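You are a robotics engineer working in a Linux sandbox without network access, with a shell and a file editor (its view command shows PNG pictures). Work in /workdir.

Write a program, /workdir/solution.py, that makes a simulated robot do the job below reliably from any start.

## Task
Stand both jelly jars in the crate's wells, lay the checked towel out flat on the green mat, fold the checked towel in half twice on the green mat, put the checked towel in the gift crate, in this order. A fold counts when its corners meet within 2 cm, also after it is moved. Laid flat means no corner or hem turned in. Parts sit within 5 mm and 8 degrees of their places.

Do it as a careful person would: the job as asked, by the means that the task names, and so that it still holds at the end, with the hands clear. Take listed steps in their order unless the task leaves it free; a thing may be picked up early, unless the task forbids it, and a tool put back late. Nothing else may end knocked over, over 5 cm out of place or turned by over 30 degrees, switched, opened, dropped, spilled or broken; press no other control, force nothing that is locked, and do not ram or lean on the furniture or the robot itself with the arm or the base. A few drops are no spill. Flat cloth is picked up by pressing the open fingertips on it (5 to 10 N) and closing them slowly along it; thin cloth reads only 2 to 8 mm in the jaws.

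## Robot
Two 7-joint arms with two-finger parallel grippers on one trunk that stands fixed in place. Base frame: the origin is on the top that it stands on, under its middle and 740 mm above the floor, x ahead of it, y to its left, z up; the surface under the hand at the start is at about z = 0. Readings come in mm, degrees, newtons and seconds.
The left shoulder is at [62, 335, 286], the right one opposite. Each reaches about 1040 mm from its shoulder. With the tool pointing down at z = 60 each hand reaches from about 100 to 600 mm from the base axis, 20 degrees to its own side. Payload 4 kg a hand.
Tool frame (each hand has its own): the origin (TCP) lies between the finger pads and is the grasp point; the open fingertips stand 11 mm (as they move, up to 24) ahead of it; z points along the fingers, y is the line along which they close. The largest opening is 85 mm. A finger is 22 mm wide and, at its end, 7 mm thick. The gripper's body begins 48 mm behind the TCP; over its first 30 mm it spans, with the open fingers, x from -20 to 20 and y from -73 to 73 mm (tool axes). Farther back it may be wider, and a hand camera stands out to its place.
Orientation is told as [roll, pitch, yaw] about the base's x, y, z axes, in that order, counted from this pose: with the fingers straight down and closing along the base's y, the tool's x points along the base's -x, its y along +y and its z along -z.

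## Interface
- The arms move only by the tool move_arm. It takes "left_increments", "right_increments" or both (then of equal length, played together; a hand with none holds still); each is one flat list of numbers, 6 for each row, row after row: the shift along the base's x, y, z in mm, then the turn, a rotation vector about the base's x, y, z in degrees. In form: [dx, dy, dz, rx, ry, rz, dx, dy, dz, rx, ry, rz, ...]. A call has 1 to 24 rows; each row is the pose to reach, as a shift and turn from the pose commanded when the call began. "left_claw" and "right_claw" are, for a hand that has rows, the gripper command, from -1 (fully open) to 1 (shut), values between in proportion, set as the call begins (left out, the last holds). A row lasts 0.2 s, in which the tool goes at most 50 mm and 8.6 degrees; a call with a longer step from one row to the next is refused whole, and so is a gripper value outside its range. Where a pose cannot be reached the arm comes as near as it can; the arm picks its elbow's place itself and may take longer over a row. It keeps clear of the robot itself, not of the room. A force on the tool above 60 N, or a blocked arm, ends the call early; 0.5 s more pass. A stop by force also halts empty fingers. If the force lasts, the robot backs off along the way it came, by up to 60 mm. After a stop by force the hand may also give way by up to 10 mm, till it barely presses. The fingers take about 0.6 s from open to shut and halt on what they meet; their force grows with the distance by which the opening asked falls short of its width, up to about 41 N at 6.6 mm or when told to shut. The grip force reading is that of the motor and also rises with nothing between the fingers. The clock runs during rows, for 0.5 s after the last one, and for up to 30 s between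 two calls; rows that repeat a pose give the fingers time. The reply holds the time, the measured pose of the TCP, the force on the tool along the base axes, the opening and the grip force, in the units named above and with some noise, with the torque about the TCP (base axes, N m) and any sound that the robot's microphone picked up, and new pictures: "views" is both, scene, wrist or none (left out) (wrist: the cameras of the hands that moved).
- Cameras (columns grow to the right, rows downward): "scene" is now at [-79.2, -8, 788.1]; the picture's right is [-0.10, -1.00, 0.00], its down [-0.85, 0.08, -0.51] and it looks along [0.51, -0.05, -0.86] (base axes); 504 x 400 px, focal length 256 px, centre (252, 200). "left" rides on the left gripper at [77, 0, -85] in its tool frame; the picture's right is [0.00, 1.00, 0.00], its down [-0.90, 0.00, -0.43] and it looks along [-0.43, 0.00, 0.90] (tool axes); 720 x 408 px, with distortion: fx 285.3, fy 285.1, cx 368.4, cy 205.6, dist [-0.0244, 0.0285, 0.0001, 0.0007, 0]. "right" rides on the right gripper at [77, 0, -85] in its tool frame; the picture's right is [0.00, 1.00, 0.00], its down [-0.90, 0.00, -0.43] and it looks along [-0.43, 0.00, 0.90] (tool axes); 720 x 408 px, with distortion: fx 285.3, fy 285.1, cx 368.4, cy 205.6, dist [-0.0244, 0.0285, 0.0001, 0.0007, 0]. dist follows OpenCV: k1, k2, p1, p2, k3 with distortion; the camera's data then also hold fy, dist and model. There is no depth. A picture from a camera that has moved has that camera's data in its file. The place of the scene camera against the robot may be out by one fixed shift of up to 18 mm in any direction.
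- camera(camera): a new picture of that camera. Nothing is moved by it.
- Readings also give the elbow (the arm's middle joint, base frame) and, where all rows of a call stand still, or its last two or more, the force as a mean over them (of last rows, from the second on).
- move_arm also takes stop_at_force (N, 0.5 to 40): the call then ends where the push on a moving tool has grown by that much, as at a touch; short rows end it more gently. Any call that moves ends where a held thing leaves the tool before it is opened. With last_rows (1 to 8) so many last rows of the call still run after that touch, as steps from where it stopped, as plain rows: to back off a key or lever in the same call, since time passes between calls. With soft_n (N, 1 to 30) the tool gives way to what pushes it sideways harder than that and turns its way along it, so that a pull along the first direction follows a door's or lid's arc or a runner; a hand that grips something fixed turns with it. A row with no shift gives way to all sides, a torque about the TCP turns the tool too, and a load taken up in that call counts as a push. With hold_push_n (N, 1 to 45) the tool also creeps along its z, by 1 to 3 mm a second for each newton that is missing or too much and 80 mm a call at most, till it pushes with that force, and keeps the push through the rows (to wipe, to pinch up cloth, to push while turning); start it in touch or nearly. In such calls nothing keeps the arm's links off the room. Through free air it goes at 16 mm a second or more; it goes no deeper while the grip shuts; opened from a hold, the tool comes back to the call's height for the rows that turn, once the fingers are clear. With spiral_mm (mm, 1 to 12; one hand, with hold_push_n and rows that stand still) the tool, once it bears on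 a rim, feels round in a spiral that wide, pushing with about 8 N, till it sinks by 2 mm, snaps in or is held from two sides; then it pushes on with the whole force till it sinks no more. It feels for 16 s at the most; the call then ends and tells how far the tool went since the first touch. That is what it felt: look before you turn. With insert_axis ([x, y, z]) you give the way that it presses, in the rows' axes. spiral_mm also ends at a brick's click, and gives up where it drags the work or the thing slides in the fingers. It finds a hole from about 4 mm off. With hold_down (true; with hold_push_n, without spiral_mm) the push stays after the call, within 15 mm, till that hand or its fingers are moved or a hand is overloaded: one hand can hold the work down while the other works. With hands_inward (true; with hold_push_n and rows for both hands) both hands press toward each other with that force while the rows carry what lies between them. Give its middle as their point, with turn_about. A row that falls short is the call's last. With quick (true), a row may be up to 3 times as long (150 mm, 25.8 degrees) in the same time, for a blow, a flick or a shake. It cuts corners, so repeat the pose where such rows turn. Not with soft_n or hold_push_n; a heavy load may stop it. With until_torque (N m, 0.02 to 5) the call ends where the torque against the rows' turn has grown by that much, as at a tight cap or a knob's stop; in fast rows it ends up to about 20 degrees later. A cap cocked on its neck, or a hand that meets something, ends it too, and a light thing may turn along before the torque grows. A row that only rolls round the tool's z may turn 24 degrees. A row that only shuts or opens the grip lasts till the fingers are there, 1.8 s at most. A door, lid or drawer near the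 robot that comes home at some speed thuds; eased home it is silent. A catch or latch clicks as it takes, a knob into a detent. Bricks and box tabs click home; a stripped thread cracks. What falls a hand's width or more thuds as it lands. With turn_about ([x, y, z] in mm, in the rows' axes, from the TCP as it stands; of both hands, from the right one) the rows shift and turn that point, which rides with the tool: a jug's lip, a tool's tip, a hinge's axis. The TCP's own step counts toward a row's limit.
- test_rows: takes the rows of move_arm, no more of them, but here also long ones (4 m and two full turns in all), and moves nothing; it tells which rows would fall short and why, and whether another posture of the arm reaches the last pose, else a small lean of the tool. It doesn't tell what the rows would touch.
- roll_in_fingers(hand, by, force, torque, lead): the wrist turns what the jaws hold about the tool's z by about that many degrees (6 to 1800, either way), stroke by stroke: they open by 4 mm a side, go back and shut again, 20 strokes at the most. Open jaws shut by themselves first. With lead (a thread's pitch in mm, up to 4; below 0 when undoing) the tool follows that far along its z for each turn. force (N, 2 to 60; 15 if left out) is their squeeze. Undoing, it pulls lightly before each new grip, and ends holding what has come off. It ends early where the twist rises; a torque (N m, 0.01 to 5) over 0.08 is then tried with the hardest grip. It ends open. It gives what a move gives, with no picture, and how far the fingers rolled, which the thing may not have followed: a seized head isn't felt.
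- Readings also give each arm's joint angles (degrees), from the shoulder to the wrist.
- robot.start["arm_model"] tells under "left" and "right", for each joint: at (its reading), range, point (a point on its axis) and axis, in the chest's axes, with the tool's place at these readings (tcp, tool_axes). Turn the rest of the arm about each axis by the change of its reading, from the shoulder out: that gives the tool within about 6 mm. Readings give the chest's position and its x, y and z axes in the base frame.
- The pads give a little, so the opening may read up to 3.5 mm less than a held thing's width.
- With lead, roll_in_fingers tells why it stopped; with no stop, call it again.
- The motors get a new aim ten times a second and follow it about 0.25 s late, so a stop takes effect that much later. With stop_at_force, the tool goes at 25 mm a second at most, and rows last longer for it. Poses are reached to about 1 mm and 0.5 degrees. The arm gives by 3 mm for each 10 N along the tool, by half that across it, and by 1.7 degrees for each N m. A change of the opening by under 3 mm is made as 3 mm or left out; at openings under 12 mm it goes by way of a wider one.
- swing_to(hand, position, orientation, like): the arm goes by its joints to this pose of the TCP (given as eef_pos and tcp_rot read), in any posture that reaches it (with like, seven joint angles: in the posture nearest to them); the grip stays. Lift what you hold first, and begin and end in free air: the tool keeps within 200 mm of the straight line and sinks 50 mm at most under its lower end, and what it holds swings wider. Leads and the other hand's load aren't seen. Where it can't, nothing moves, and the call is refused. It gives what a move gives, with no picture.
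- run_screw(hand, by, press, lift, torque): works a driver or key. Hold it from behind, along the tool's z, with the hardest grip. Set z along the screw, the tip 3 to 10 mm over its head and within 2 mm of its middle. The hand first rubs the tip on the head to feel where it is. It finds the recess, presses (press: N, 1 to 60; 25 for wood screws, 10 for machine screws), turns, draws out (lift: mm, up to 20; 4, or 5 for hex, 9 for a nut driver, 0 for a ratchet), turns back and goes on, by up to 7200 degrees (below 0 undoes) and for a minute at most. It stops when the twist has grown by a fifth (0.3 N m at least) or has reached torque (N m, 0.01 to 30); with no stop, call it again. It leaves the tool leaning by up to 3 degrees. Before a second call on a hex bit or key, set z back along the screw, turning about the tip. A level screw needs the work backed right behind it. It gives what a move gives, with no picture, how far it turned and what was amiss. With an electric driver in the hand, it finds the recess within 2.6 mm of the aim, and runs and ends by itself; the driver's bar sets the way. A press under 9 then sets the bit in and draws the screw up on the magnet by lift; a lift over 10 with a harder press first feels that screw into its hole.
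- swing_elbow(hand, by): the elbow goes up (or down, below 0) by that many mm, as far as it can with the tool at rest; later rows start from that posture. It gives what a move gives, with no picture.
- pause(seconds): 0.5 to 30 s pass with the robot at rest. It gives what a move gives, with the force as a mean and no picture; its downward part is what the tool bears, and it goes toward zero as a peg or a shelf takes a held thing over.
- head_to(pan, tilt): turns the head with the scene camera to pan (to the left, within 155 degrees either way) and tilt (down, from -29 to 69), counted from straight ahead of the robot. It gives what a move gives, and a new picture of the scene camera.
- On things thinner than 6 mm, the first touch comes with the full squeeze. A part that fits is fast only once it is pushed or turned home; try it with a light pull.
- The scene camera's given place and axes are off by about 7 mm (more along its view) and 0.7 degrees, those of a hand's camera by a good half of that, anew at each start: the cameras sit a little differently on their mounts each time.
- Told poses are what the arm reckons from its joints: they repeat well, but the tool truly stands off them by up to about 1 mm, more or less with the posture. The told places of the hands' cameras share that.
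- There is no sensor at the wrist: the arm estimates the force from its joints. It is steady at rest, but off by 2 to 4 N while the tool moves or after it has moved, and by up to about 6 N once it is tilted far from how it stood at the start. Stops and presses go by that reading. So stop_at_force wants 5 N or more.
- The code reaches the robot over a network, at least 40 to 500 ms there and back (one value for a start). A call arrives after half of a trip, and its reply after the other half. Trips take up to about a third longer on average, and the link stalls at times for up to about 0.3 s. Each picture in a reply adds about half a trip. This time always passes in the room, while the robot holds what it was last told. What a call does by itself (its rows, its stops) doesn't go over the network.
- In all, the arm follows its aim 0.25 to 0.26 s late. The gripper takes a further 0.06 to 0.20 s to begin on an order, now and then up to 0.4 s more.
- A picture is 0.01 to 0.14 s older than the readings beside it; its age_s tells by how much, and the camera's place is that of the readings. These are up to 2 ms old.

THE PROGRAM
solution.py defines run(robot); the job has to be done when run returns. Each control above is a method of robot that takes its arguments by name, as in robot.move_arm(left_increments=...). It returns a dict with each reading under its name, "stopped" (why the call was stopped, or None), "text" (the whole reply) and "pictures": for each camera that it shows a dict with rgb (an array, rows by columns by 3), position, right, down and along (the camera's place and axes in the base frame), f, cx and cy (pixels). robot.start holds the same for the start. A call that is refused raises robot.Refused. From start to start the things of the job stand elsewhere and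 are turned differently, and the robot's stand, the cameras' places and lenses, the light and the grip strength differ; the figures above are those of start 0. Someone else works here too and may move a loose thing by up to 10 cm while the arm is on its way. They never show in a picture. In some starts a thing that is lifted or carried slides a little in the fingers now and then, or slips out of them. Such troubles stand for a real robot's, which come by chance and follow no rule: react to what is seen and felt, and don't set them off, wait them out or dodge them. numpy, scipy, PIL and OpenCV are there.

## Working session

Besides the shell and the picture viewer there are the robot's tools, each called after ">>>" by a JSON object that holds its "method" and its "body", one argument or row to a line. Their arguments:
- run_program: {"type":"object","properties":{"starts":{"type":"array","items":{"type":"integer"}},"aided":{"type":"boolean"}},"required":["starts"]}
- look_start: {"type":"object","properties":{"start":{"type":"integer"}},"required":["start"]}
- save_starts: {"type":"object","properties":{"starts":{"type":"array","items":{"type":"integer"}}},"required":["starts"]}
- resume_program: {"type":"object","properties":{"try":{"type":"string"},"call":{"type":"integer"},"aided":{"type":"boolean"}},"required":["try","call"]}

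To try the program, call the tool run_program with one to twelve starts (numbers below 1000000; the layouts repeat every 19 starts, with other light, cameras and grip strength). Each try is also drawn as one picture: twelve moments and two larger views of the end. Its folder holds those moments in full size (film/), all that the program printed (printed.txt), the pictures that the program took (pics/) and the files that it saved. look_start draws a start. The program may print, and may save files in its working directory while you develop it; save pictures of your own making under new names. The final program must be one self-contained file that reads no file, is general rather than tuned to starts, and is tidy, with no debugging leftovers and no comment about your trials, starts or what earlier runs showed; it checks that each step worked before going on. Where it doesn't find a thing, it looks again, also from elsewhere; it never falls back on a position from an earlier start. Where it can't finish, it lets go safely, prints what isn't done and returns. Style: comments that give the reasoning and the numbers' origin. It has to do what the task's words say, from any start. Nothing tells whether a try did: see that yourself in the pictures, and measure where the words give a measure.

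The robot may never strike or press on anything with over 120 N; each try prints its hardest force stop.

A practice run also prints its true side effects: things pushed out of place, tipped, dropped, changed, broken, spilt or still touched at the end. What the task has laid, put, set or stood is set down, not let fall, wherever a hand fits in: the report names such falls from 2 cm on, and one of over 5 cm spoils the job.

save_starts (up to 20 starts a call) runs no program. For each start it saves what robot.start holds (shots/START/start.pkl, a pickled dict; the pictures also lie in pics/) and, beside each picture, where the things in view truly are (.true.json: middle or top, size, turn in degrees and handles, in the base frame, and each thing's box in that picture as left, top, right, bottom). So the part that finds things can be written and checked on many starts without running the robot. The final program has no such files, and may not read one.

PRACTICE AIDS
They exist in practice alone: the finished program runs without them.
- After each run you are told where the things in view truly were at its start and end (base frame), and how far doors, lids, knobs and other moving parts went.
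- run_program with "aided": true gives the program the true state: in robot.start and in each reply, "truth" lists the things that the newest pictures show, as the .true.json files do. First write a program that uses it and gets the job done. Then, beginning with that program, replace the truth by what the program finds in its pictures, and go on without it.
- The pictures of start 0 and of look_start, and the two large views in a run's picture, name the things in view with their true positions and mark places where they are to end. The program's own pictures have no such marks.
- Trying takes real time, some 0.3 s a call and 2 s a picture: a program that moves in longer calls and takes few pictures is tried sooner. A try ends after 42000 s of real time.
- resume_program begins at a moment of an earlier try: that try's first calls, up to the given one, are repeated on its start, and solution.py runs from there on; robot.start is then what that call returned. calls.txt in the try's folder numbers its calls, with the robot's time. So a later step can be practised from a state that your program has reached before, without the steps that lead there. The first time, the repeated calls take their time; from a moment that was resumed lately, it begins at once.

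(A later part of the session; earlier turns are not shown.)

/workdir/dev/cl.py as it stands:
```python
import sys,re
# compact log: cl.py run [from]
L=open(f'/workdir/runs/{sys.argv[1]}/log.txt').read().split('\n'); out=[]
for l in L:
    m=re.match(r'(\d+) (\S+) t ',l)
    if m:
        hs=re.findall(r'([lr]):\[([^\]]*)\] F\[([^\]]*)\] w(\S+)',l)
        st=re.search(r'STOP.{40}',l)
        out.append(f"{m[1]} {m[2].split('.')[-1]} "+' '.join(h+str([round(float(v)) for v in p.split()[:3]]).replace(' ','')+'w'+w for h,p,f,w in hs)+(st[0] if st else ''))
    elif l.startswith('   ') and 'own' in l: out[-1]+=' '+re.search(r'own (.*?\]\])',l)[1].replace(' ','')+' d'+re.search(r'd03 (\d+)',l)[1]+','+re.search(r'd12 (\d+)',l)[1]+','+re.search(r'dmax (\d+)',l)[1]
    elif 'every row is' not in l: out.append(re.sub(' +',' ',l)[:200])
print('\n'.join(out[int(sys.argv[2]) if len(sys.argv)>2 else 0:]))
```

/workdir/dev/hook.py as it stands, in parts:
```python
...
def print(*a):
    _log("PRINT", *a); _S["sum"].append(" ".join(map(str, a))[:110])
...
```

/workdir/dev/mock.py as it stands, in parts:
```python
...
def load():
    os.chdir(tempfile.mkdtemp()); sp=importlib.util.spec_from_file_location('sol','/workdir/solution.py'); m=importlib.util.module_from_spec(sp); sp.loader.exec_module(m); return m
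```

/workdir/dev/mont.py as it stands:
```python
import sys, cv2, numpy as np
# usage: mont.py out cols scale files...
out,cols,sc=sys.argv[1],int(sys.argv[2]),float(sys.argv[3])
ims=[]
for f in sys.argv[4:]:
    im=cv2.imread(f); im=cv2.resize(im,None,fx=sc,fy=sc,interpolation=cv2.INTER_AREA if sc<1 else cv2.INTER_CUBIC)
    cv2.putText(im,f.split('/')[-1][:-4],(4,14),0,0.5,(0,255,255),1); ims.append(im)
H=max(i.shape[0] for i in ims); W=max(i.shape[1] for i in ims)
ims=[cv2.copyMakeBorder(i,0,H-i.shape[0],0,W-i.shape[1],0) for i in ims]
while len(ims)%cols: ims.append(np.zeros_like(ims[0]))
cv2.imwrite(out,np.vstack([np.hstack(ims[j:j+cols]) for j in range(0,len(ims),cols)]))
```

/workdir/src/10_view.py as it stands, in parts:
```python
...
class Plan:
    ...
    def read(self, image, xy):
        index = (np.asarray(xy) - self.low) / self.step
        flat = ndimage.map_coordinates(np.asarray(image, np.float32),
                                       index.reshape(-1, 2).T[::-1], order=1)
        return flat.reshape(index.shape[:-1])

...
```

```bash
cd /workdir && python3 dev/cl.py 026_start5 | tail -90
```

```text
2 look l[420,200,260]w85.2 r[462,-214,299]w85.2
TOWEL 2 area 0.97 open 0.98 top 15.0 own [[174, -423, 5], [456, -417, 3], [461, 10, 13], [183, 3, 3]] d03 426 d12 427 d01 282 d23 278 dmax 520
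NOTE quad [[165.0, -424.0], [460.0, -418.0], [467.0, 14.0], [176.0, 14.0]] sides [294.6 432.1 291.4 437.6] lacking [6.8 4. 5.4 7.5] area 0.975
3 tidy 
5 fold_first l[222,-160,154]w51.2 r[441,-204,158]w51.2
6 fold_first l[196,-206,59]w51.2 r[439,-202,60]w51.2
7 fold_first l[196,-207,9]w51.2 r[438,-203,8]w51.2
8 fold_first l[197,-207,1]w51.5 r[438,-203,2]w51.2
9 fold_first l[197,-207,5]w2.5 r[440,-202,4]w2.8
10 fold_first l[196,-206,23]w2.5 r[438,-203,24]w2.8 [[171,-403,8],[462,-399,3],[466,-10,12],[182,-20,3]] d383,389,491
11 fold_first l[155,-4,215]w2.5 r[155,-247,215]w2.8 [[148,23,15],[148,-262,16],[164,-268,16],[161,10,22]] d20,17,291
12 fold_first l[405,-4,14]w2.5 r[407,-246,14]w2.8 [[208,24,16],[208,-264,3],[211,-274,3],[213,19,10]] d9,10,298
13 release l[414,-3,14]w36.5 r[414,-246,14]w35.5 [[210,24,16],[209,-264,3],[213,-274,3],[215,19,10]] d9,11,298
14 release l[414,-3,140]w36.5 r[414,-246,140]w35.5 [[210,24,16],[209,-264,3],[213,-274,3],[215,19,10]] d9,11,298
16 look l[420,201,260]w85.2 r[262,-125,229]w84.8
TOWEL 16 area 0.50 open 0.5 top 18.0 own [[210, 24, 16], [209, -264, 3], [213, -274, 3], [215, 19, 10]] d03 9 d12 11 d01 288 d23 293 dmax 298
NOTE quad [[206.0, -275.0], [426.0, -274.0], [424.0, 24.0], [207.0, 31.0]] sides [220.1 297.2 216.6 305.8] lacking [9.1 0.8 1. 2.1] area 1.008
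NOTE axis [ 205.6 -117.7 -1.6] points {'right': array([187.1, 100.4]), 'left': array([ 22.5, 100.9])}
18 straddle l[231,8,70]w52.5 r[396,4,69]w52.0
19 straddle l[232,9,10]w52.5 r[396,3,9]w52.0
20 straddle l[233,9,0]w53.2 r[396,3,1]w52.0 [[211,24,17],[209,-264,3],[213,-274,3],[215,19,11]] d9,11,298
21 straddle l[232,6,3]w41.5 r[396,0,3]w41.2 [[214,21,21],[207,-259,4],[213,-274,3],[215,19,11]] d10,16,296
22 straddle l[231,-4,4]w26.8 r[396,-4,4]w28.0 [[216,2,24],[207,-259,3],[213,-274,3],[217,6,13]] d12,16,280
23 straddle l[232,-10,4]w15.5 r[396,-16,4]w15.2 [[217,-17,21],[207,-259,3],[213,-274,3],[223,-10,15]] d11,16,264
24 straddle l[232,-19,4]w7.2 r[395,-25,4]w4.5 [[217,-21,21],[207,-259,3],[213,-274,3],[222,-19,17]] d7,16,256
25 straddle l[230,-20,24]w1.5 r[395,-29,23]w4.8 [[214,-18,41],[207,-259,3],[213,-274,3],[217,-20,25]] d16,16,259
26 fold_second l[228,-117,91]w1.5 r[393,-120,91]w4.5 [[212,-116,107],[207,-259,4],[213,-274,3],[215,-117,92]] d15,16,189
27 fold_second l[227,-216,20]w1.5 r[390,-220,17]w4.5 [[211,-215,36],[207,-259,4],[213,-274,3],[214,-216,21]] d15,16,68
28 release l[225,-221,15]w35.5 r[390,-227,15]w36.5 [[215,-238,43],[207,-259,4],[213,-274,3],[218,-228,24]] d22,16,54
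29 release l[224,-282,140]w35.5 r[388,-287,140]w36.5 [[211,-258,8],[207,-259,3],[213,-274,3],[216,-232,10]] d27,16,43
31 look l[420,200,260]w85.2 r[263,-199,228]w85.2
TOWEL 31 area 0.26 open 0.27 top 28.0 own [[211, -258, 8], [207, -259, 3], [213, -274, 3], [216, -232, 10]] d03 27 d12 16 d01 6 d23 43 dmax 43
NOTE quad [[207.0, -274.0], [424.0, -274.0], [425.0, -127.0], [207.0, -109.0]] sides [217.3 146.5 218.7 165.2] lacking [7.7 2.9 3.6 3.9] area 1.034
33 straddle l[230,-132,70]w48.5 r[398,-145,69]w48.0
34 straddle l[230,-131,11]w48.5 r[398,-147,11]w48.0
35 straddle l[230,-133,3]w48.8 r[398,-146,2]w48.8 [[211,-258,8],[207,-259,3],[213,-274,3],[216,-234,10]] d25,16,41
36 straddle l[231,-134,4]w36.8 r[398,-146,4]w37.2 [[210,-258,8],[207,-259,3],[213,-274,3],[216,-230,10]] d29,16,45
37 straddle l[230,-143,6]w25.5 r[398,-157,5]w25.2 [[209,-259,8],[206,-260,3],[212,-275,3],[216,-232,10]] d28,16,44
38 straddle l[228,-150,6]w15.5 r[397,-164,5]w15.5 [[204,-263,9],[203,-264,3],[208,-276,3],[212,-235,10]] d29,13,42
39 straddle l[228,-156,6]w12.8 r[396,-172,5]w12.5 [[202,-270,9],[200,-270,3],[205,-282,3],[211,-240,10]] d31,13,43
40 straddle l[227,-156,24]w12.0 r[395,-175,24]w4.8 [[214,-276,9],[199,-271,3],[204,-283,3],[216,-244,9]] d32,13,41
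41 shake_down l[262,-162,141]w12.0 r[431,-161,140]w4.5 [[304,-215,3],[266,-199,3],[243,-156,3],[263,-188,54]] d71,49,85
42 shake_down l[263,-8,13]w12.0 r[432,-9,18]w5.2 [[333,-187,3],[295,-189,3],[255,-151,3],[258,-98,16]] d117,55,117
43 release l[262,0,14]w36.0 r[431,1,14]w36.0 [[333,-186,3],[295,-188,3],[255,-150,3],[260,-100,11]] d113,55,113
44 release l[262,0,141]w36.0 r[431,0,140]w36.0 [[333,-186,3],[295,-188,3],[255,-150,3],[260,-99,11]] d114,55,114
46 look l[420,200,259]w85.2 r[292,-52,228]w85.2
48 look l[420,200,260]w85.2 r[386,-205,210]w85.2
TOWEL 48 area 0.31 open 0.33 top 31.0 own [[333, -186, 3], [295, -188, 3], [255, -150, 3], [260, -99, 11]] d03 114 d12 55 d01 38 d23 52 dmax 114
NOTE quad [[257.0, -203.0], [481.0, -133.0], [461.0, 32.0], [243.0, 14.0]] sides [234.2 165.5 219.6 217.8] lacking [40.9 5.8 11.4 3.4] area 1.254
50 straddle l[439,9,71]w48.5 r[269,-3,70]w48.0
51 straddle l[437,11,10]w48.5 r[270,-3,11]w48.0
52 straddle l[438,10,3]w48.8 r[269,-2,1]w49.2 [[333,-186,3],[295,-188,3],[255,-150,3],[260,-98,12]] d115,55,115
53 straddle l[439,9,4]w38.8 r[269,-3,4]w38.5 [[333,-185,3],[295,-188,3],[255,-150,3],[261,-97,10]] d114,55,114
54 straddle l[440,0,6]w25.2 r[271,-16,5]w25.2 [[332,-185,3],[295,-188,3],[255,-150,3],[262,-99,10]] d111,55,111
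55 straddle l[439,-10,5]w14.0 r[270,-21,5]w13.5 [[332,-186,3],[295,-188,3],[256,-151,3],[264,-99,19]] d112,54,112
56 straddle l[439,-14,5]w10.0 r[270,-31,5]w3.2 [[332,-189,3],[295,-191,3],[256,-154,3],[266,-100,24]] d113,54,113
57 straddle l[438,-15,24]w3.5 r[271,-34,24]w2.8 [[337,-190,3],[295,-191,3],[256,-154,3],[268,-107,14]] d108,54,108
58 stow l[357,110,180]w3.5 r[188,111,180]w2.8 [[331,35,3],[294,18,3],[178,75,21],[191,104,95]] d181,130,181
59 stow l[356,238,22]w3.5 r[187,236,21]w2.8 [[329,94,59],[295,81,71],[177,87,6],[184,162,8]] d168,135,168
60 release l[357,245,20]w36.5 r[186,244,21]w35.5 [[330,95,58],[295,81,70],[178,88,6],[186,162,8]] d167,134,167
61 release l[356,245,141]w36.5 r[187,244,140]w35.5 [[330,94,58],[295,81,69],[178,88,6],[186,162,8]] d167,133,167
62 look l[320,205,215]w85.2 r[419,-380,260]w85.2 [[330,94,58],[295,81,69],[178,88,6],[186,162,8]] d167,133,167
TOWEL 62 area 0.53 open 0.33 top 69.0 own [[330, 94, 58], [295, 81, 69], [178, 88, 6], [186, 162, 8]] d03 167 d12 133 d01 39 d23 74 dmax 167
NOTE quad [[119.0, 69.0], [491.0, 70.0], [491.0, 299.0], [117.0, 296.0]] sides [372.1 229.2 373.4 227.1] lacking [63.3 4.6 32. 3.3] area 2.117
```

```bash
cd /workdir/runs/026_start5 && python3 ../../dev/mont.py /workdir/view/a.png 3 0.75 p016_look_right.png p020_straddle_left.png p022_straddle_left.png p024_straddle_left.png p025_straddle_left.png p026_fold_second_left.png p027_fold_second_left.png p028_release_left.png p029_release_left.png p031_look_right.png p035_straddle_left.png p037_straddle_left.png p039_straddle_left.png p040_straddle_left.png p041_shake_down_left.png
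```

```text
(no output)
```

View /workdir/view/a.png

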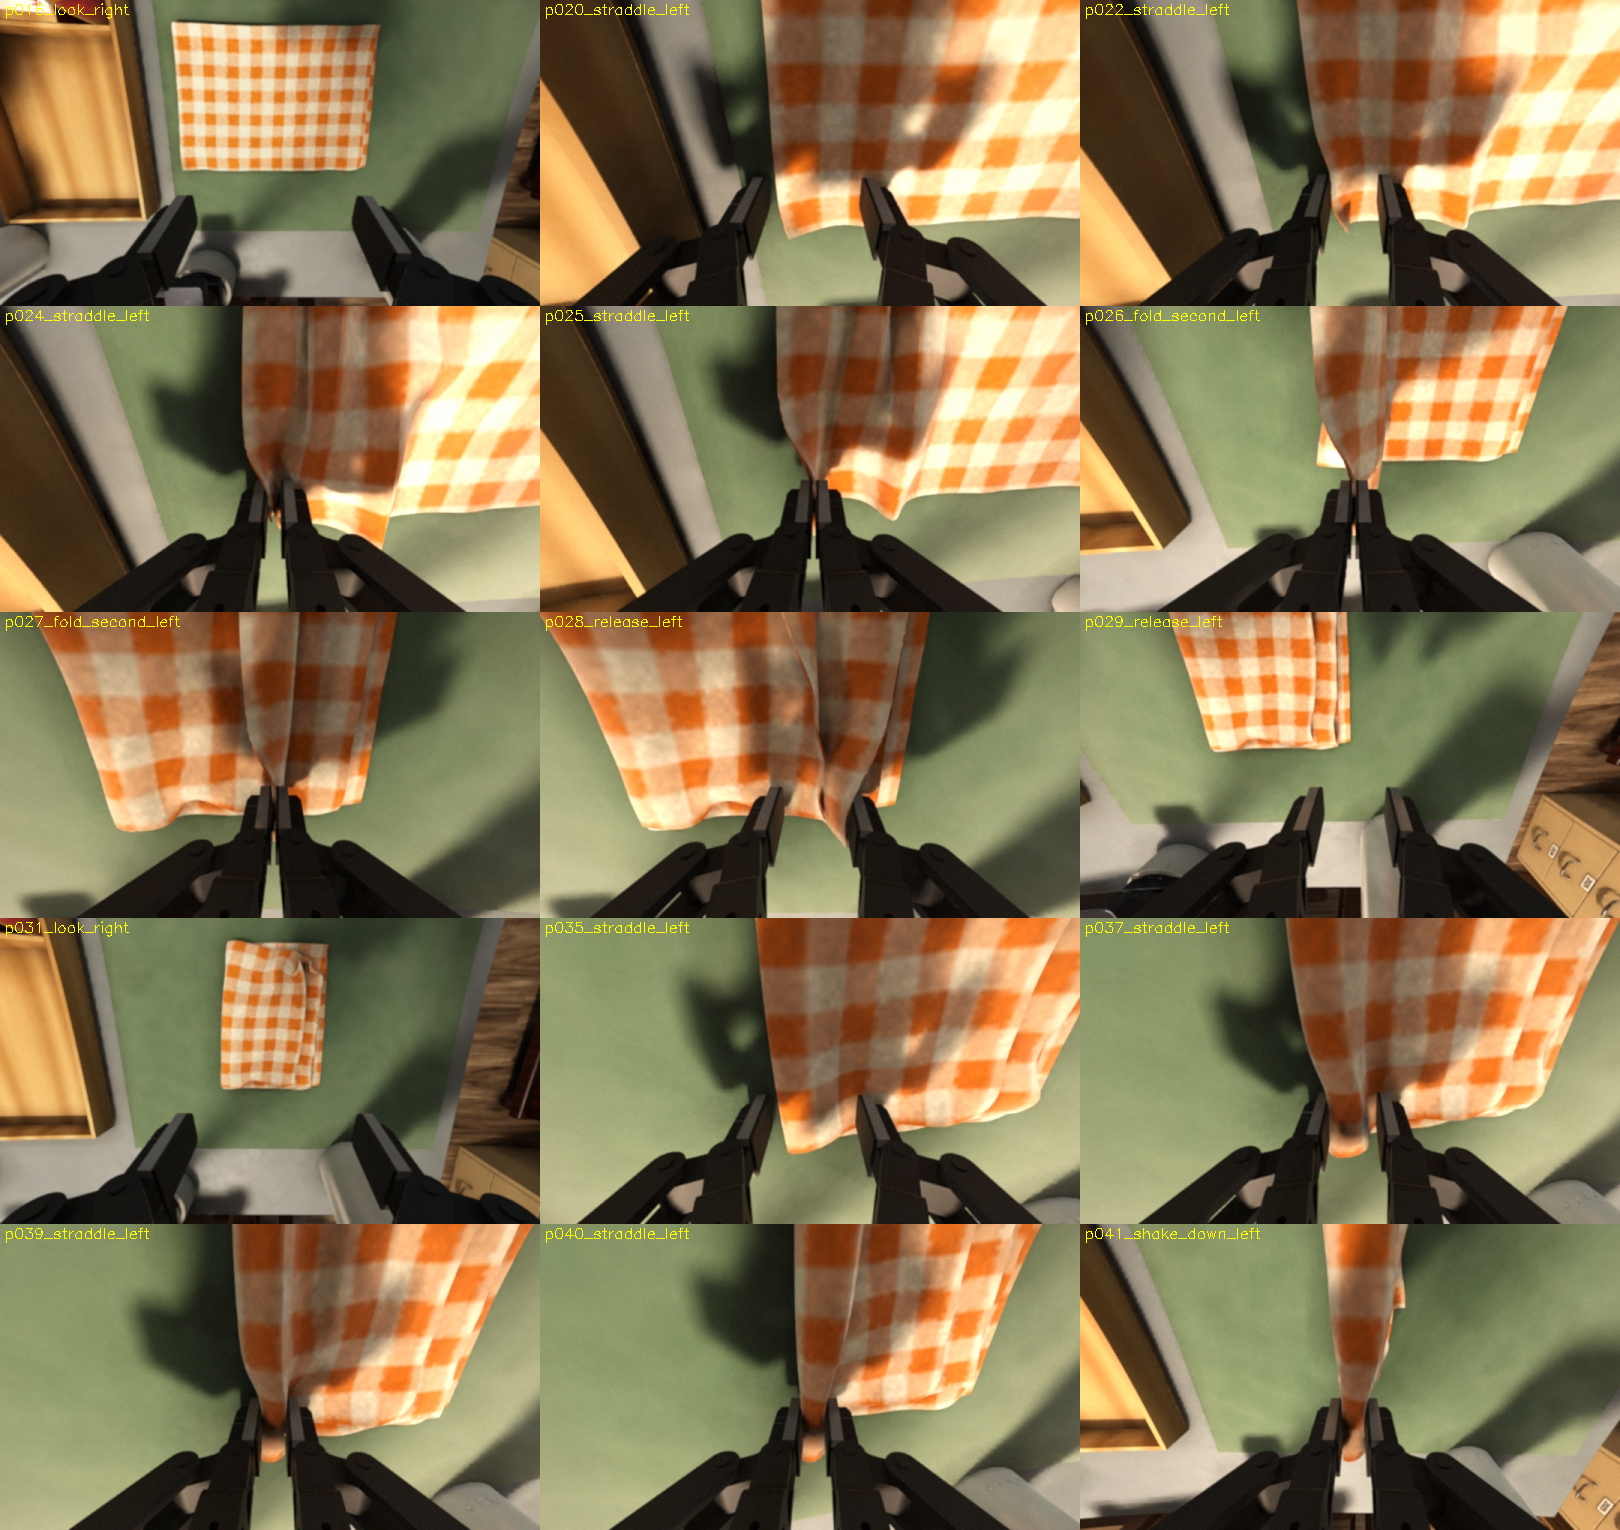

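```bash
cd /workdir && for r in runs/0*; do echo "$r $(grep -oh "hold_push_n': [0-9.]*" $r/log.txt 2>/dev/null | sort | uniq -c | awk '{printf "%s x%s; ", $3, $1}')"; done | grep -v ' $' | awk '{print}' | tail -50; cat dev/x9.py | head -80
```

```text
def tilted(hand, xy, yaw, tilt, prefer=0):
    for lean in sorted(range(-24, 46), key=lambda v: abs(v - prefer)):
        pose = hand_pose(xy, 0, yaw, lean * heading(yaw) + tilt)
        if in_reach(hand, pose): return pose

def check(self, name, paths):
    if not self.arms.can_follow(paths): raise Setback(name + " out of reach")

def foldB1(self, towel):
    arms, mat = self.arms, self.bench.mat
    if abs(arms.reading["right_joint angles"][0]) > 110: arms.tidy("right")
    nr, fr, fl, nl = towel.quad()
    near, far = (nr + nl) / 2, (fr + fl) / 2
    out = unit(far - near); way = left_of(out); w = V["open1"]
    grips = {"left": Grip(near + V["inset"] * out, way, w, 0), "right": Grip(far - V["inset"] * out, way, w, 0)}
    yaws = {"left": bearing(out) + 180, "right": bearing(out) - 180}
    poses = {hand: tilted(hand, grips[hand].centre, yaws[hand], 0, -V["lean1"]) for hand in HANDS}
    drop = TOWEL_LONG / 2 - w / 2; run = 1.3 * drop
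    half = dist(near, far) / 2 - V["inset"]
    def at(hand, back, z): return hand_pose(placed(mat, (25 - SIDE[hand] * half, 218 - back)), z, mat[2] + 180 * SIDE[hand], poses[hand][4:])
    up = {hand: [shifted(poses[hand], z=drop + 15), at(hand, run, drop + 15)] for hand in HANDS}
    down = {hand: [at(hand, 0.68 * run, drop - 45), at(hand, 22, 30), at(hand, 0, 12)] for hand in HANDS}
    check(self, "fold 1", {hand: arms.over(poses)[hand] + up[hand] + down[hand] for hand in HANDS})
    pinch2(self, grips, poses)
    arms.move(up, step=30, views="both"); arms.move(down, step=25, views="both")
    arms.move({hand: [shifted(arms.pose(hand), 8 * way)] for hand in grips}, dict.fromkeys(grips, 36), rest=1)
    arms.move({hand: [shifted(arms.pose(hand), z=70)] for hand in grips}, step=30)
    return lookB1(self)

def lookB1(self):
    arms, mat = self.arms, self.bench.mat
    arms.move(arms.over({"left": self.bench.parked("left")}))
    towel = self.bench.look_at_towel(placed(mat, [(x, y) for x in (-150, 200) for y in (0, 275)]), 5.0)
    note("towel", towel); self.misfit(towel, (TOWEL_SHORT, TOWEL_LONG / 2))
    return towel

def edge_grips(a, b, inward, w, outside, insets):
    along = unit(b - a); c = w - outside
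    return {"right": Grip(a + insets[0] * along + (c - w / 2) * inward, inward, w),
            "left": Grip(b - insets[1] * along + (c - w / 2) * inward, inward, w)}, c

def release(self, grips, direction, wide):
    arms = self.arms
    if V.get("release press"):
        arms.move(dict.fromkeys(grips, []), rest=3, hold_push_n=V["release press"])
    arms.move({hand: [shifted(arms.pose(hand), wide / 2 * direction)] for hand in grips}, dict.fromkeys(grips, wide), step=12, rest=2, views="wrist")
    arms.move({hand: [shifted(arms.pose(hand), z=75)] for hand in grips}, step=25)

def foldB2(self, towel):
    arms, mat = self.arms, self.bench.mat
    nr, fr, fl, nl = towel.quad()
    out = -left_of(unit(fl - fr))
    grips, c = edge_grips(fr, fl, -out, V["open2"], V["outside"], V["insets2"])
    yaws = {"left": bearing(out) + 270, "right": bearing(out) - 90}
    poses = {hand: tilted(hand, grips[hand].centre, yaws[hand], V["tilt2"] * out) for hand in HANDS}
    L = TOWEL_SHORT - c; R = TOWEL_SHORT / 2 - c
    def at(hand, x, z): return hand_pose(grips[hand].point + (c + x) * out, z, yaws[hand], poses[hand][4:] - V["tilt2"] * out)
    # x is counted from where the free edge is to lie
    up = {hand: [at(hand, -c - 10, 60), at(hand, -60, L + 12), at(hand, 55, L + 12)] for hand in HANDS}
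    down = {hand: [at(hand, -20, L - 55), at(hand, -L + 60, 105), at(hand, -L + V["taut2"], 60)] for hand in HANDS}
    back = {hand: [at(hand, -TOWEL_SHORT / 2 - 0.4 * R, 0.85 * R), at(hand, -TOWEL_SHORT / 2 + 0.3 * R, 0.85 * R), at(hand, -c - 8, 35), at(hand, -c + V["over2"], V["end z2"])] for hand in HANDS}
    check(self, "fold 2", {hand: arms.over(poses)[hand] + up[hand] + down[hand] + back[hand] for hand in HANDS})
    pinch2(self, grips, poses, V["press2"])
    arms.move(up, step=30, views="both")
    own = _S["truth"]["checked towel"]["own_corners"]
    if sorted(c[2] for c in own)[2] < 150: raise Setback("one layer only")
    arms.move(down, step=28, views="both"); arms.move(back, step=25, views="both")
    release(self, grips, out, V["release w2"])
    return lookB2(self)

def lookB2(self):
    arms, mat = self.arms, self.bench.mat
    arms.move(arms.over({"left": self.bench.parked("left")}))
    towel = self.bench.look_at_towel(placed(mat, [(x, y) for x in (-10, 200) for y in (0, 275)]), 8.0)
    note("towel", towel); self.misfit(towel, (TOWEL_SHORT / 2, TOWEL_LONG / 2))
    return towel

def stowB(self, towel):
    arms, bench = self.arms, self.bench
    nr, fr, fl, nl = towel.quad()
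```

```bash
cd /workdir && python3 - <<'E'
import json
t=json.load(open('runs/026_start5/p016_look_right.json'))['truth']
for x in t:
    if 'towel' in x['name'] or 'mat' in x['name']: print(x)
E
nproc; python3 -c "import mujoco; print(mujoco.__version__)"
```

```text
{'name': 'checked towel', 'centre': [313.0, -124.0, 5.0], 'corners': [[421.0, -271.0, 16.0], [425.0, 19.0, 15.0], [210.0, 24.0, 16.0], [213.0, -274.0, 3.0]], 'top_z': 18.0, 'own_corners': [[210.0, 24.0, 16.0], [209.0, -264.0, 3.0], [213.0, -274.0, 3.0], [215.0, 19.0, 10.0]], 'lies_open': 0.5}
{'name': 'green mat', 'top': [285.0, -220.0, 2.0], 'size': [530.0, 380.0], 'yaw': 90.0}
2
3.10.0
```

```bash
cd /workdir && python3 - <<'E'
import glob,re,collections
for f in sorted(glob.glob('runs/0*/log.txt')):
    c=collections.Counter(re.findall(r"hold_push_n': ([0-9.]+)",open(f).read()))
    if c and f>'runs/007': print(f.split('/')[1],dict(c))
E
cat dev/x12.py dev/x13.py | head -120
```

```text
008_start5 {'7': 4}
009_start5 {'7': 2}
010_start5 {'7': 4, '4': 2}
011_start5 {'7': 4}
012_start5 {'7': 2, '8': 2}
013_start5 {'8': 11}
014_start5 {'10': 6, '8': 6}
015_start5 {'7': 2}
016_start5 {'9': 5, '8': 5}
019_start5 {'9': 5}
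020_start5 {'12': 5, '4': 3, '10': 8}
021_start5 {'7': 2, '8': 2}
022_start5 {'22': 2, '6': 6, '4': 2, '10': 9, '34': 2}
023_start5 {'7': 3, '5': 2, '8': 3, '10': 5}
024_start5 {'8': 6, '10': 5}
025_start5 {'7': 2, '10': 4}
026_start5 {'7': 2, '10': 15}
def midpoint(towel, a, b, inset):
    along = unit(b - a)
    point = towel.stripe_edge((a + b) / 2 + 25 * left_of(along), along)
    near = np.abs((towel.line - point) @ along) < 35
    near &= towel.tangent @ along > 0.8
    depth = np.median((point - towel.line[near]) @ left_of(along))
    note("midpoint", point, "shift", round((point - (a + b) / 2) @ along, 1), "depth", round(depth, 1))
    return point + (inset - depth) * left_of(along)

def backed(pose, by):
    pose = pose.copy(); pose[:3] -= by * tool_frame(pose)[1][:, 2]; return pose

def pinch3(self, poses, opening, press):
    arms = self.arms
    arms.move(arms.over({hand: backed(touching(pose), 60) for hand, pose in poses.items()}) if arms.pose("right")[2] > 100 else {hand: [backed(touching(pose), 30)] for hand, pose in poses.items()}, dict.fromkeys(poses, opening))
    arms.move({hand: [backed(touching(pose), 6)] for hand, pose in poses.items()}, step=35, views=DEV_VIEWS)
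    arms.move(dict.fromkeys(poses, []), rest=3, hold_push_n=press, views=DEV_VIEWS)
    arms.move(dict.fromkeys(poses, []), dict.fromkeys(poses, opening / 2), rest=2, hold_push_n=press, views=DEV_VIEWS)
    arms.move(dict.fromkeys(poses, []), dict.fromkeys(poses, 0), rest=3, hold_push_n=press, views=DEV_VIEWS)
    arms.move({hand: [shifted(arms.pose(hand), z=28)] for hand in poses}, step=15, views=DEV_VIEWS)
    if not self.holds(poses): raise Setback("the fingers shut on nothing")

def hang_and_lay(self, name, poses, goal, turn, drop, opening, press, before=None):
    arms = self.arms
    start = np.mean([poses[h][:2] for h in HANDS], 0); way = heading(goal[2])
    def at(hand, middle, part, z):
        pivot = np.r_[0, 0, part * turn]
        return hand_pose(middle + placed(pivot, poses[hand][:2] - start), z, poses[hand][3] + part * turn, placed(pivot, poses[hand][4:]))
    run = V["run"] * drop; first = goal[:2] - run * way
    up = {hand: [at(hand, start, 0, drop + 22)] + [at(hand, start + p * (first - start), p, drop + 22) for p in (.33, .67, 1)] for hand in HANDS}
    down = {hand: [at(hand, goal[:2] - back * way, 1, z) for back, z in ((0.66 * run, 0.76 * drop), (22, 32), (0, V["end z"]))] for hand in HANDS}
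    check(self, name, {hand: arms.over(poses)[hand] + up[hand] + down[hand] for hand in HANDS})
    if before: before()
    pinch3(self, poses, opening, press)
    arms.move(up, step=28, views="wrist", rest=2); arms.move(down, step=22, views="wrist")
    arms.move({hand: [shifted(arms.pose(hand), 8 * way)] for hand in HANDS}, dict.fromkeys(HANDS, 36), rest=1, views="wrist")
    arms.move({hand: [shifted(arms.pose(hand), z=70)] for hand in HANDS}, step=30)

def foldE1(self, towel):
    arms, mat = self.arms, self.bench.mat
    if abs(arms.reading["right_joint angles"][0]) > 110: arms.tidy("right")
    nr, fr, fl, nl = towel.quad()
    centres = {"left": midpoint(towel, nl, nr, V["inset"]), "right": midpoint(towel, fr, fl, V["inset"])}
    out = unit(centres["right"] - centres["left"])
    poses = {hand: level_pose(hand, centres[hand], 0, bearing(out) + 180 * SIDE[hand]) for hand in HANDS}
    hang_and_lay(self, "fold 1", poses, np.r_[placed(mat, (32, 38)), mat[2] - 90], wrapped(mat[2] - bearing(out)), TOWEL_LONG / 2 - 25, V["open1"], 7)
    return lookE1(self)

def lookE1(self):
    mat = self.bench.mat
    views = self.bench.look({"left": camera_pose(placed(mat, (32, 185)), 340, 90, 20), "right": hand_pose(placed(mat, (180, -190)), 240, -150)})
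    return seeE1(self)

def seeE1(self):
    towel = self.bench.towel_in(self.bench.view("left"), placed(self.bench.mat, (32, 137)), 4.0)
    note("towel", towel); self.misfit(towel, (TOWEL_SHORT, TOWEL_LONG / 2))
    return towel

def foldE2(self, towel):
    arms, mat = self.arms, self.bench.mat
    nr, fr, fl, nl = towel.quad()
    crease, hem = midpoint(towel, nr, fr, 0), midpoint(towel, fl, nl, 0)
    out = unit(hem - crease); lean = V["lean2"]
    def corner_at(inside): return tilted("left", hem - (inside + 11 * np.cos(np.radians(lean))) * out, bearing(out), 0, lean)
    poses = {"left": corner_at(V["hem in"]), "right": tilted("right", crease + V["crease in"] * out, bearing(out) - 360, 0, V["crease lean"])}
    def slide():
        pose = touching(corner_at(V["slide from"]))
        arms.move(arms.over({"left": backed(pose, 50), "right": backed(touching(poses["right"]), 60)}), dict.fromkeys(HANDS, V["open2"]))
        arms.move({"left": [backed(pose, 7)]}, step=35, views="wrist")
        arms.move({"left": []}, rest=3, hold_push_n=V["slide press"], views="wrist")
        arms.move({"left": [shifted(arms.pose("left"), -V["slide"] * out)]}, step=5, rest=1, hold_push_n=V["slide press"], views="wrist")
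        arms.move({"left": [backed(arms.pose("left"), 30)]}, step=15, views="wrist")
    hang_and_lay(self, "fold 2", poses, np.r_[placed(mat, (68, 218)), mat[2] + 90], wrapped(mat[2] + 180 - bearing(out)), TOWEL_SHORT / 2 - V["open2"] / 2, V["open2"], V["press2"], slide)
    return lookE2(self)

def after_E1():
    Cloth.spread = lambda self, expected: seeE1(self); Cloth.fold_lengthwise = lambda self, towel: towel
Cloth.fold_lengthwise, Cloth.fold_across = foldE1, foldE2
def pinch3(self, poses, opening, press, over=True):
    arms = self.arms
    if over: arms.move(arms.over({hand: backed(touching(pose), 60) for hand, pose in poses.items()}), dict.fromkeys(poses, opening))
    else: arms.move({hand: [backed(touching(pose), 40)] for hand, pose in poses.items()}, dict.fromkeys(poses, opening))
    arms.move({hand: [backed(touching(pose), 6)] for hand, pose in poses.items()}, step=35)
    arms.move(dict.fromkeys(poses, []), rest=3, hold_push_n=press, views=DEV_VIEWS)
    arms.move(dict.fromkeys(poses, []), dict.fromkeys(poses, opening / 2), rest=2, hold_push_n=press, views=DEV_VIEWS)
    arms.move(dict.fromkeys(poses, []), dict.fromkeys(poses, 0), rest=3, hold_push_n=press, views=DEV_VIEWS)
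    arms.move({hand: [shifted(arms.pose(hand), z=28)] for hand in poses}, step=15, views=DEV_VIEWS)
    if not self.holds(poses): raise Setback("the fingers shut on nothing")

def probeT2(self, towel):
    arms, mat = self.arms, self.bench.mat
    nr, fr, fl, nl = towel.quad()
    crease, hem = midpoint(towel, nr, fr, 0), midpoint(towel, fl, nl, 0)
    out = unit(hem - crease)
    poses = {"left": tilted("left", hem - V["hem in"] * out, bearing(out), 0, V["lean2"]), "right": tilted("right", crease + V["crease in"] * out, bearing(out) - 360, 0, V["crease lean"])}
    arms.move(arms.over({h: backed(touching(p), 60) for h, p in poses.items()}), dict.fromkeys(HANDS, V["open2"]))
    pinch3(self, {"right": poses["right"]}, V["open2"], V["press2"], False)
    for z in (30, 55, 80, 105):
        arms.move({"right": [shifted(poses["right"], z * z / 840 * out, z=z)], "left": []}, step=15, views="wrist")
    arms.move({"right": [shifted(poses["right"], 5 * out, z=V["tent"])], "left": []}, step=15, views="wrist")
    pinch3(self, {"left": poses["left"]}, V["open2"], V["press2"], False)
    goal, turn, drop = np.r_[placed(mat, (68, 218)), mat[2] + 90], wrapped(mat[2] + 180 - bearing(out)), TOWEL_SHORT / 2 - V["open2"] / 2
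    start = np.mean([poses[h][:2] for h in HANDS], 0); way = heading(goal[2])
    def at(hand, middle, part, z):
        pivot = np.r_[0, 0, part * turn]
        return hand_pose(middle + placed(pivot, poses[hand][:2] - start), z, poses[hand][3] + part * turn, placed(pivot, poses[hand][4:]))
    run = V["run"] * drop; first = goal[:2] - run * way
    arms.move({hand: [at(hand, start, 0, 60), at(hand, start, 0, drop + 22)] for hand in HANDS}, step=25, views="wrist", rest=2)
    arms.move({hand: [at(hand, start + p * (first - start), p, drop + 22) for p in (.33, .67, 1)] for hand in HANDS}, step=28, views="wrist", rest=2)
    arms.move({hand: [at(hand, goal[:2] - back * way, 1, z) for back, z in ((0.66 * run, 0.76 * drop), (22, 32), (0, V["end z"]))] for hand in HANDS}, step=22, views="wrist")
    arms.move({hand: [shifted(arms.pose(hand), 8 * way)] for hand in HANDS}, dict.fromkeys(HANDS, 36), rest=1, views="wrist")
    arms.move({hand: [shifted(arms.pose(hand), z=70)] for hand in HANDS}, step=30)
    return lookE2(self)
Cloth.fold_across = probeT2
```

```bash
cd /workdir/runs/026_start5 && python3 - <<'E'
import cv2,numpy as np
def crop(f,x,y,w,h,s):
    im=cv2.imread(f)[y:y+h,x:x+w]; im=cv2.resize(im,None,fx=s,fy=s,interpolation=cv2.INTER_CUBIC); cv2.putText(im,f[:-4],(4,14),0,.5,(0,255,255),1); return im
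a=[crop('p031_look_right.png',230,10,300,240,2.2),crop('p014_release_left.png',200,60,300,240,2.2),crop('p013_release_left.png',200,90,300,240,2.2),crop('p029_release_right.png',150,0,300,240,2.2)]
cv2.imwrite('/workdir/view/a.png',np.vstack([np.hstack(a[:2]),np.hstack(a[2:])]))
E
cd ..; python3 ../dev/cl.py 023_start5 | head -30
```

```text
2 look l[420,200,260]w85.2 r[462,-214,299]w85.2
TOWEL 2 area 0.97 open 0.98 top 15.0 own [[174, -423, 5], [456, -417, 3], [461, 10, 13], [183, 3, 3]] d03 426 d12 427 d01 282 d23 278 dmax 520
NOTE quad [[165.0, -424.0], [460.0, -418.0], [467.0, 14.0], [176.0, 14.0]] sides [294.6 432.1 291.4 437.6] lacking [6.8 4. 5.4 7.5] area 0.975
3 tidy 
NOTE tidy [-11.4, 46.9, -59.4, 57.7, 23.2, 114.1, 141.0] [355.9, -399.1, 577.1] 266.2
NOTE midpoint [ 195.5 -206.3] shift 0.9 depth 24.8
NOTE midpoint [ 438.5 -203. ] shift -1.4 depth 25.3
5 pinch3 l[222,-160,154]w51.2 r[442,-204,158]w51.2
6 pinch3 l[196,-207,62]w51.2 r[439,-202,62]w51.2
7 pinch3 l[196,-206,8]w51.2 r[438,-204,8]w51.2 [[174,-423,5],[456,-417,3],[461,10,13],[183,3,3]] d426,427,520
8 pinch3 l[196,-206,1]w51.5 r[439,-204,2]w51.2 [[174,-423,5],[456,-417,3],[461,10,13],[183,3,3]] d426,427,520
9 pinch3 l[196,-207,4]w23.5 r[440,-204,4]w25.5 [[169,-411,8],[460,-408,3],[467,-3,13],[183,-11,3]] d400,405,505
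10 pinch3 l[196,-207,5]w2.5 r[440,-203,4]w2.8 [[170,-403,8],[461,-399,3],[465,-9,12],[181,-19,3]] d384,390,492
11 pinch3 l[195,-206,22]w2.5 r[439,-204,26]w2.8 [[170,-402,8],[461,-399,3],[466,-10,12],[181,-19,3]] d383,389,491
12 hang_and_lay l[195,69,214]w2.5 r[438,70,215]w2.8 [[169,52,16],[454,68,15],[461,80,15],[181,70,21]] d22,14,293
13 hang_and_lay l[195,-182,13]w2.5 r[438,-182,13]w2.8 [[164,10,3],[456,13,6],[466,15,12],[180,10,5]] d16,12,302
14 hang_and_lay l[196,-190,13]w36.5 r[439,-190,13]w35.5 [[164,10,3],[456,14,7],[466,15,12],[180,9,5]] d16,11,302
15 hang_and_lay l[195,-190,71]w36.5 r[438,-190,70]w35.5
16 look l[317,1,212]w84.8 r[465,-409,240]w84.8
TOWEL 16 area 0.51 open 0.51 top 18.0 own [[164, 10, 3], [456, 14, 7], [466, 15, 12], [180, 9, 5]] d03 16 d12 11 d01 292 d23 286 dmax 302
NOTE quad [[172.0, -202.0], [465.0, -201.0], [469.0, 22.0], [160.0, 18.0]] sides [293.1 223.2 308.5 220.8] lacking [1.5 1.6 5. 9.7] area 1.016
NOTE midpoint [ 317.5 -176.8] shift -0.5 depth 21.7
NOTE midpoint [319.9 -4.9] shift -5.2 depth 25.9
18 slide l[319,14,53]w50.8 r[318,-197,63]w50.8
19 slide l[319,5,11]w50.8 [[164,10,3],[456,14,7],[466,15,12],[180,9,5]] d16,11,302
20 slide l[320,4,6]w50.8 [[164,10,3],[456,14,7],[466,15,12],[180,9,5]] d16,11,302
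21 slide l[319,-10,5]w50.8 [[164,10,3],[455,13,7],[464,14,13],[182,9,5]] d18,11,300
22 slide l[319,-3,33]w50.8 [[164,10,3],[455,13,7],[465,13,13],[182,9,5]] d18,12,301
23 pinch3 l[320,16,35]w50.8 r[318,-194,33]w50.8
24 pinch3 l[319,11,10]w50.8 r[317,-192,8]w50.8 [[164,10,3],[455,13,7],[465,13,13],[182,9,5]] d18,12,301
```

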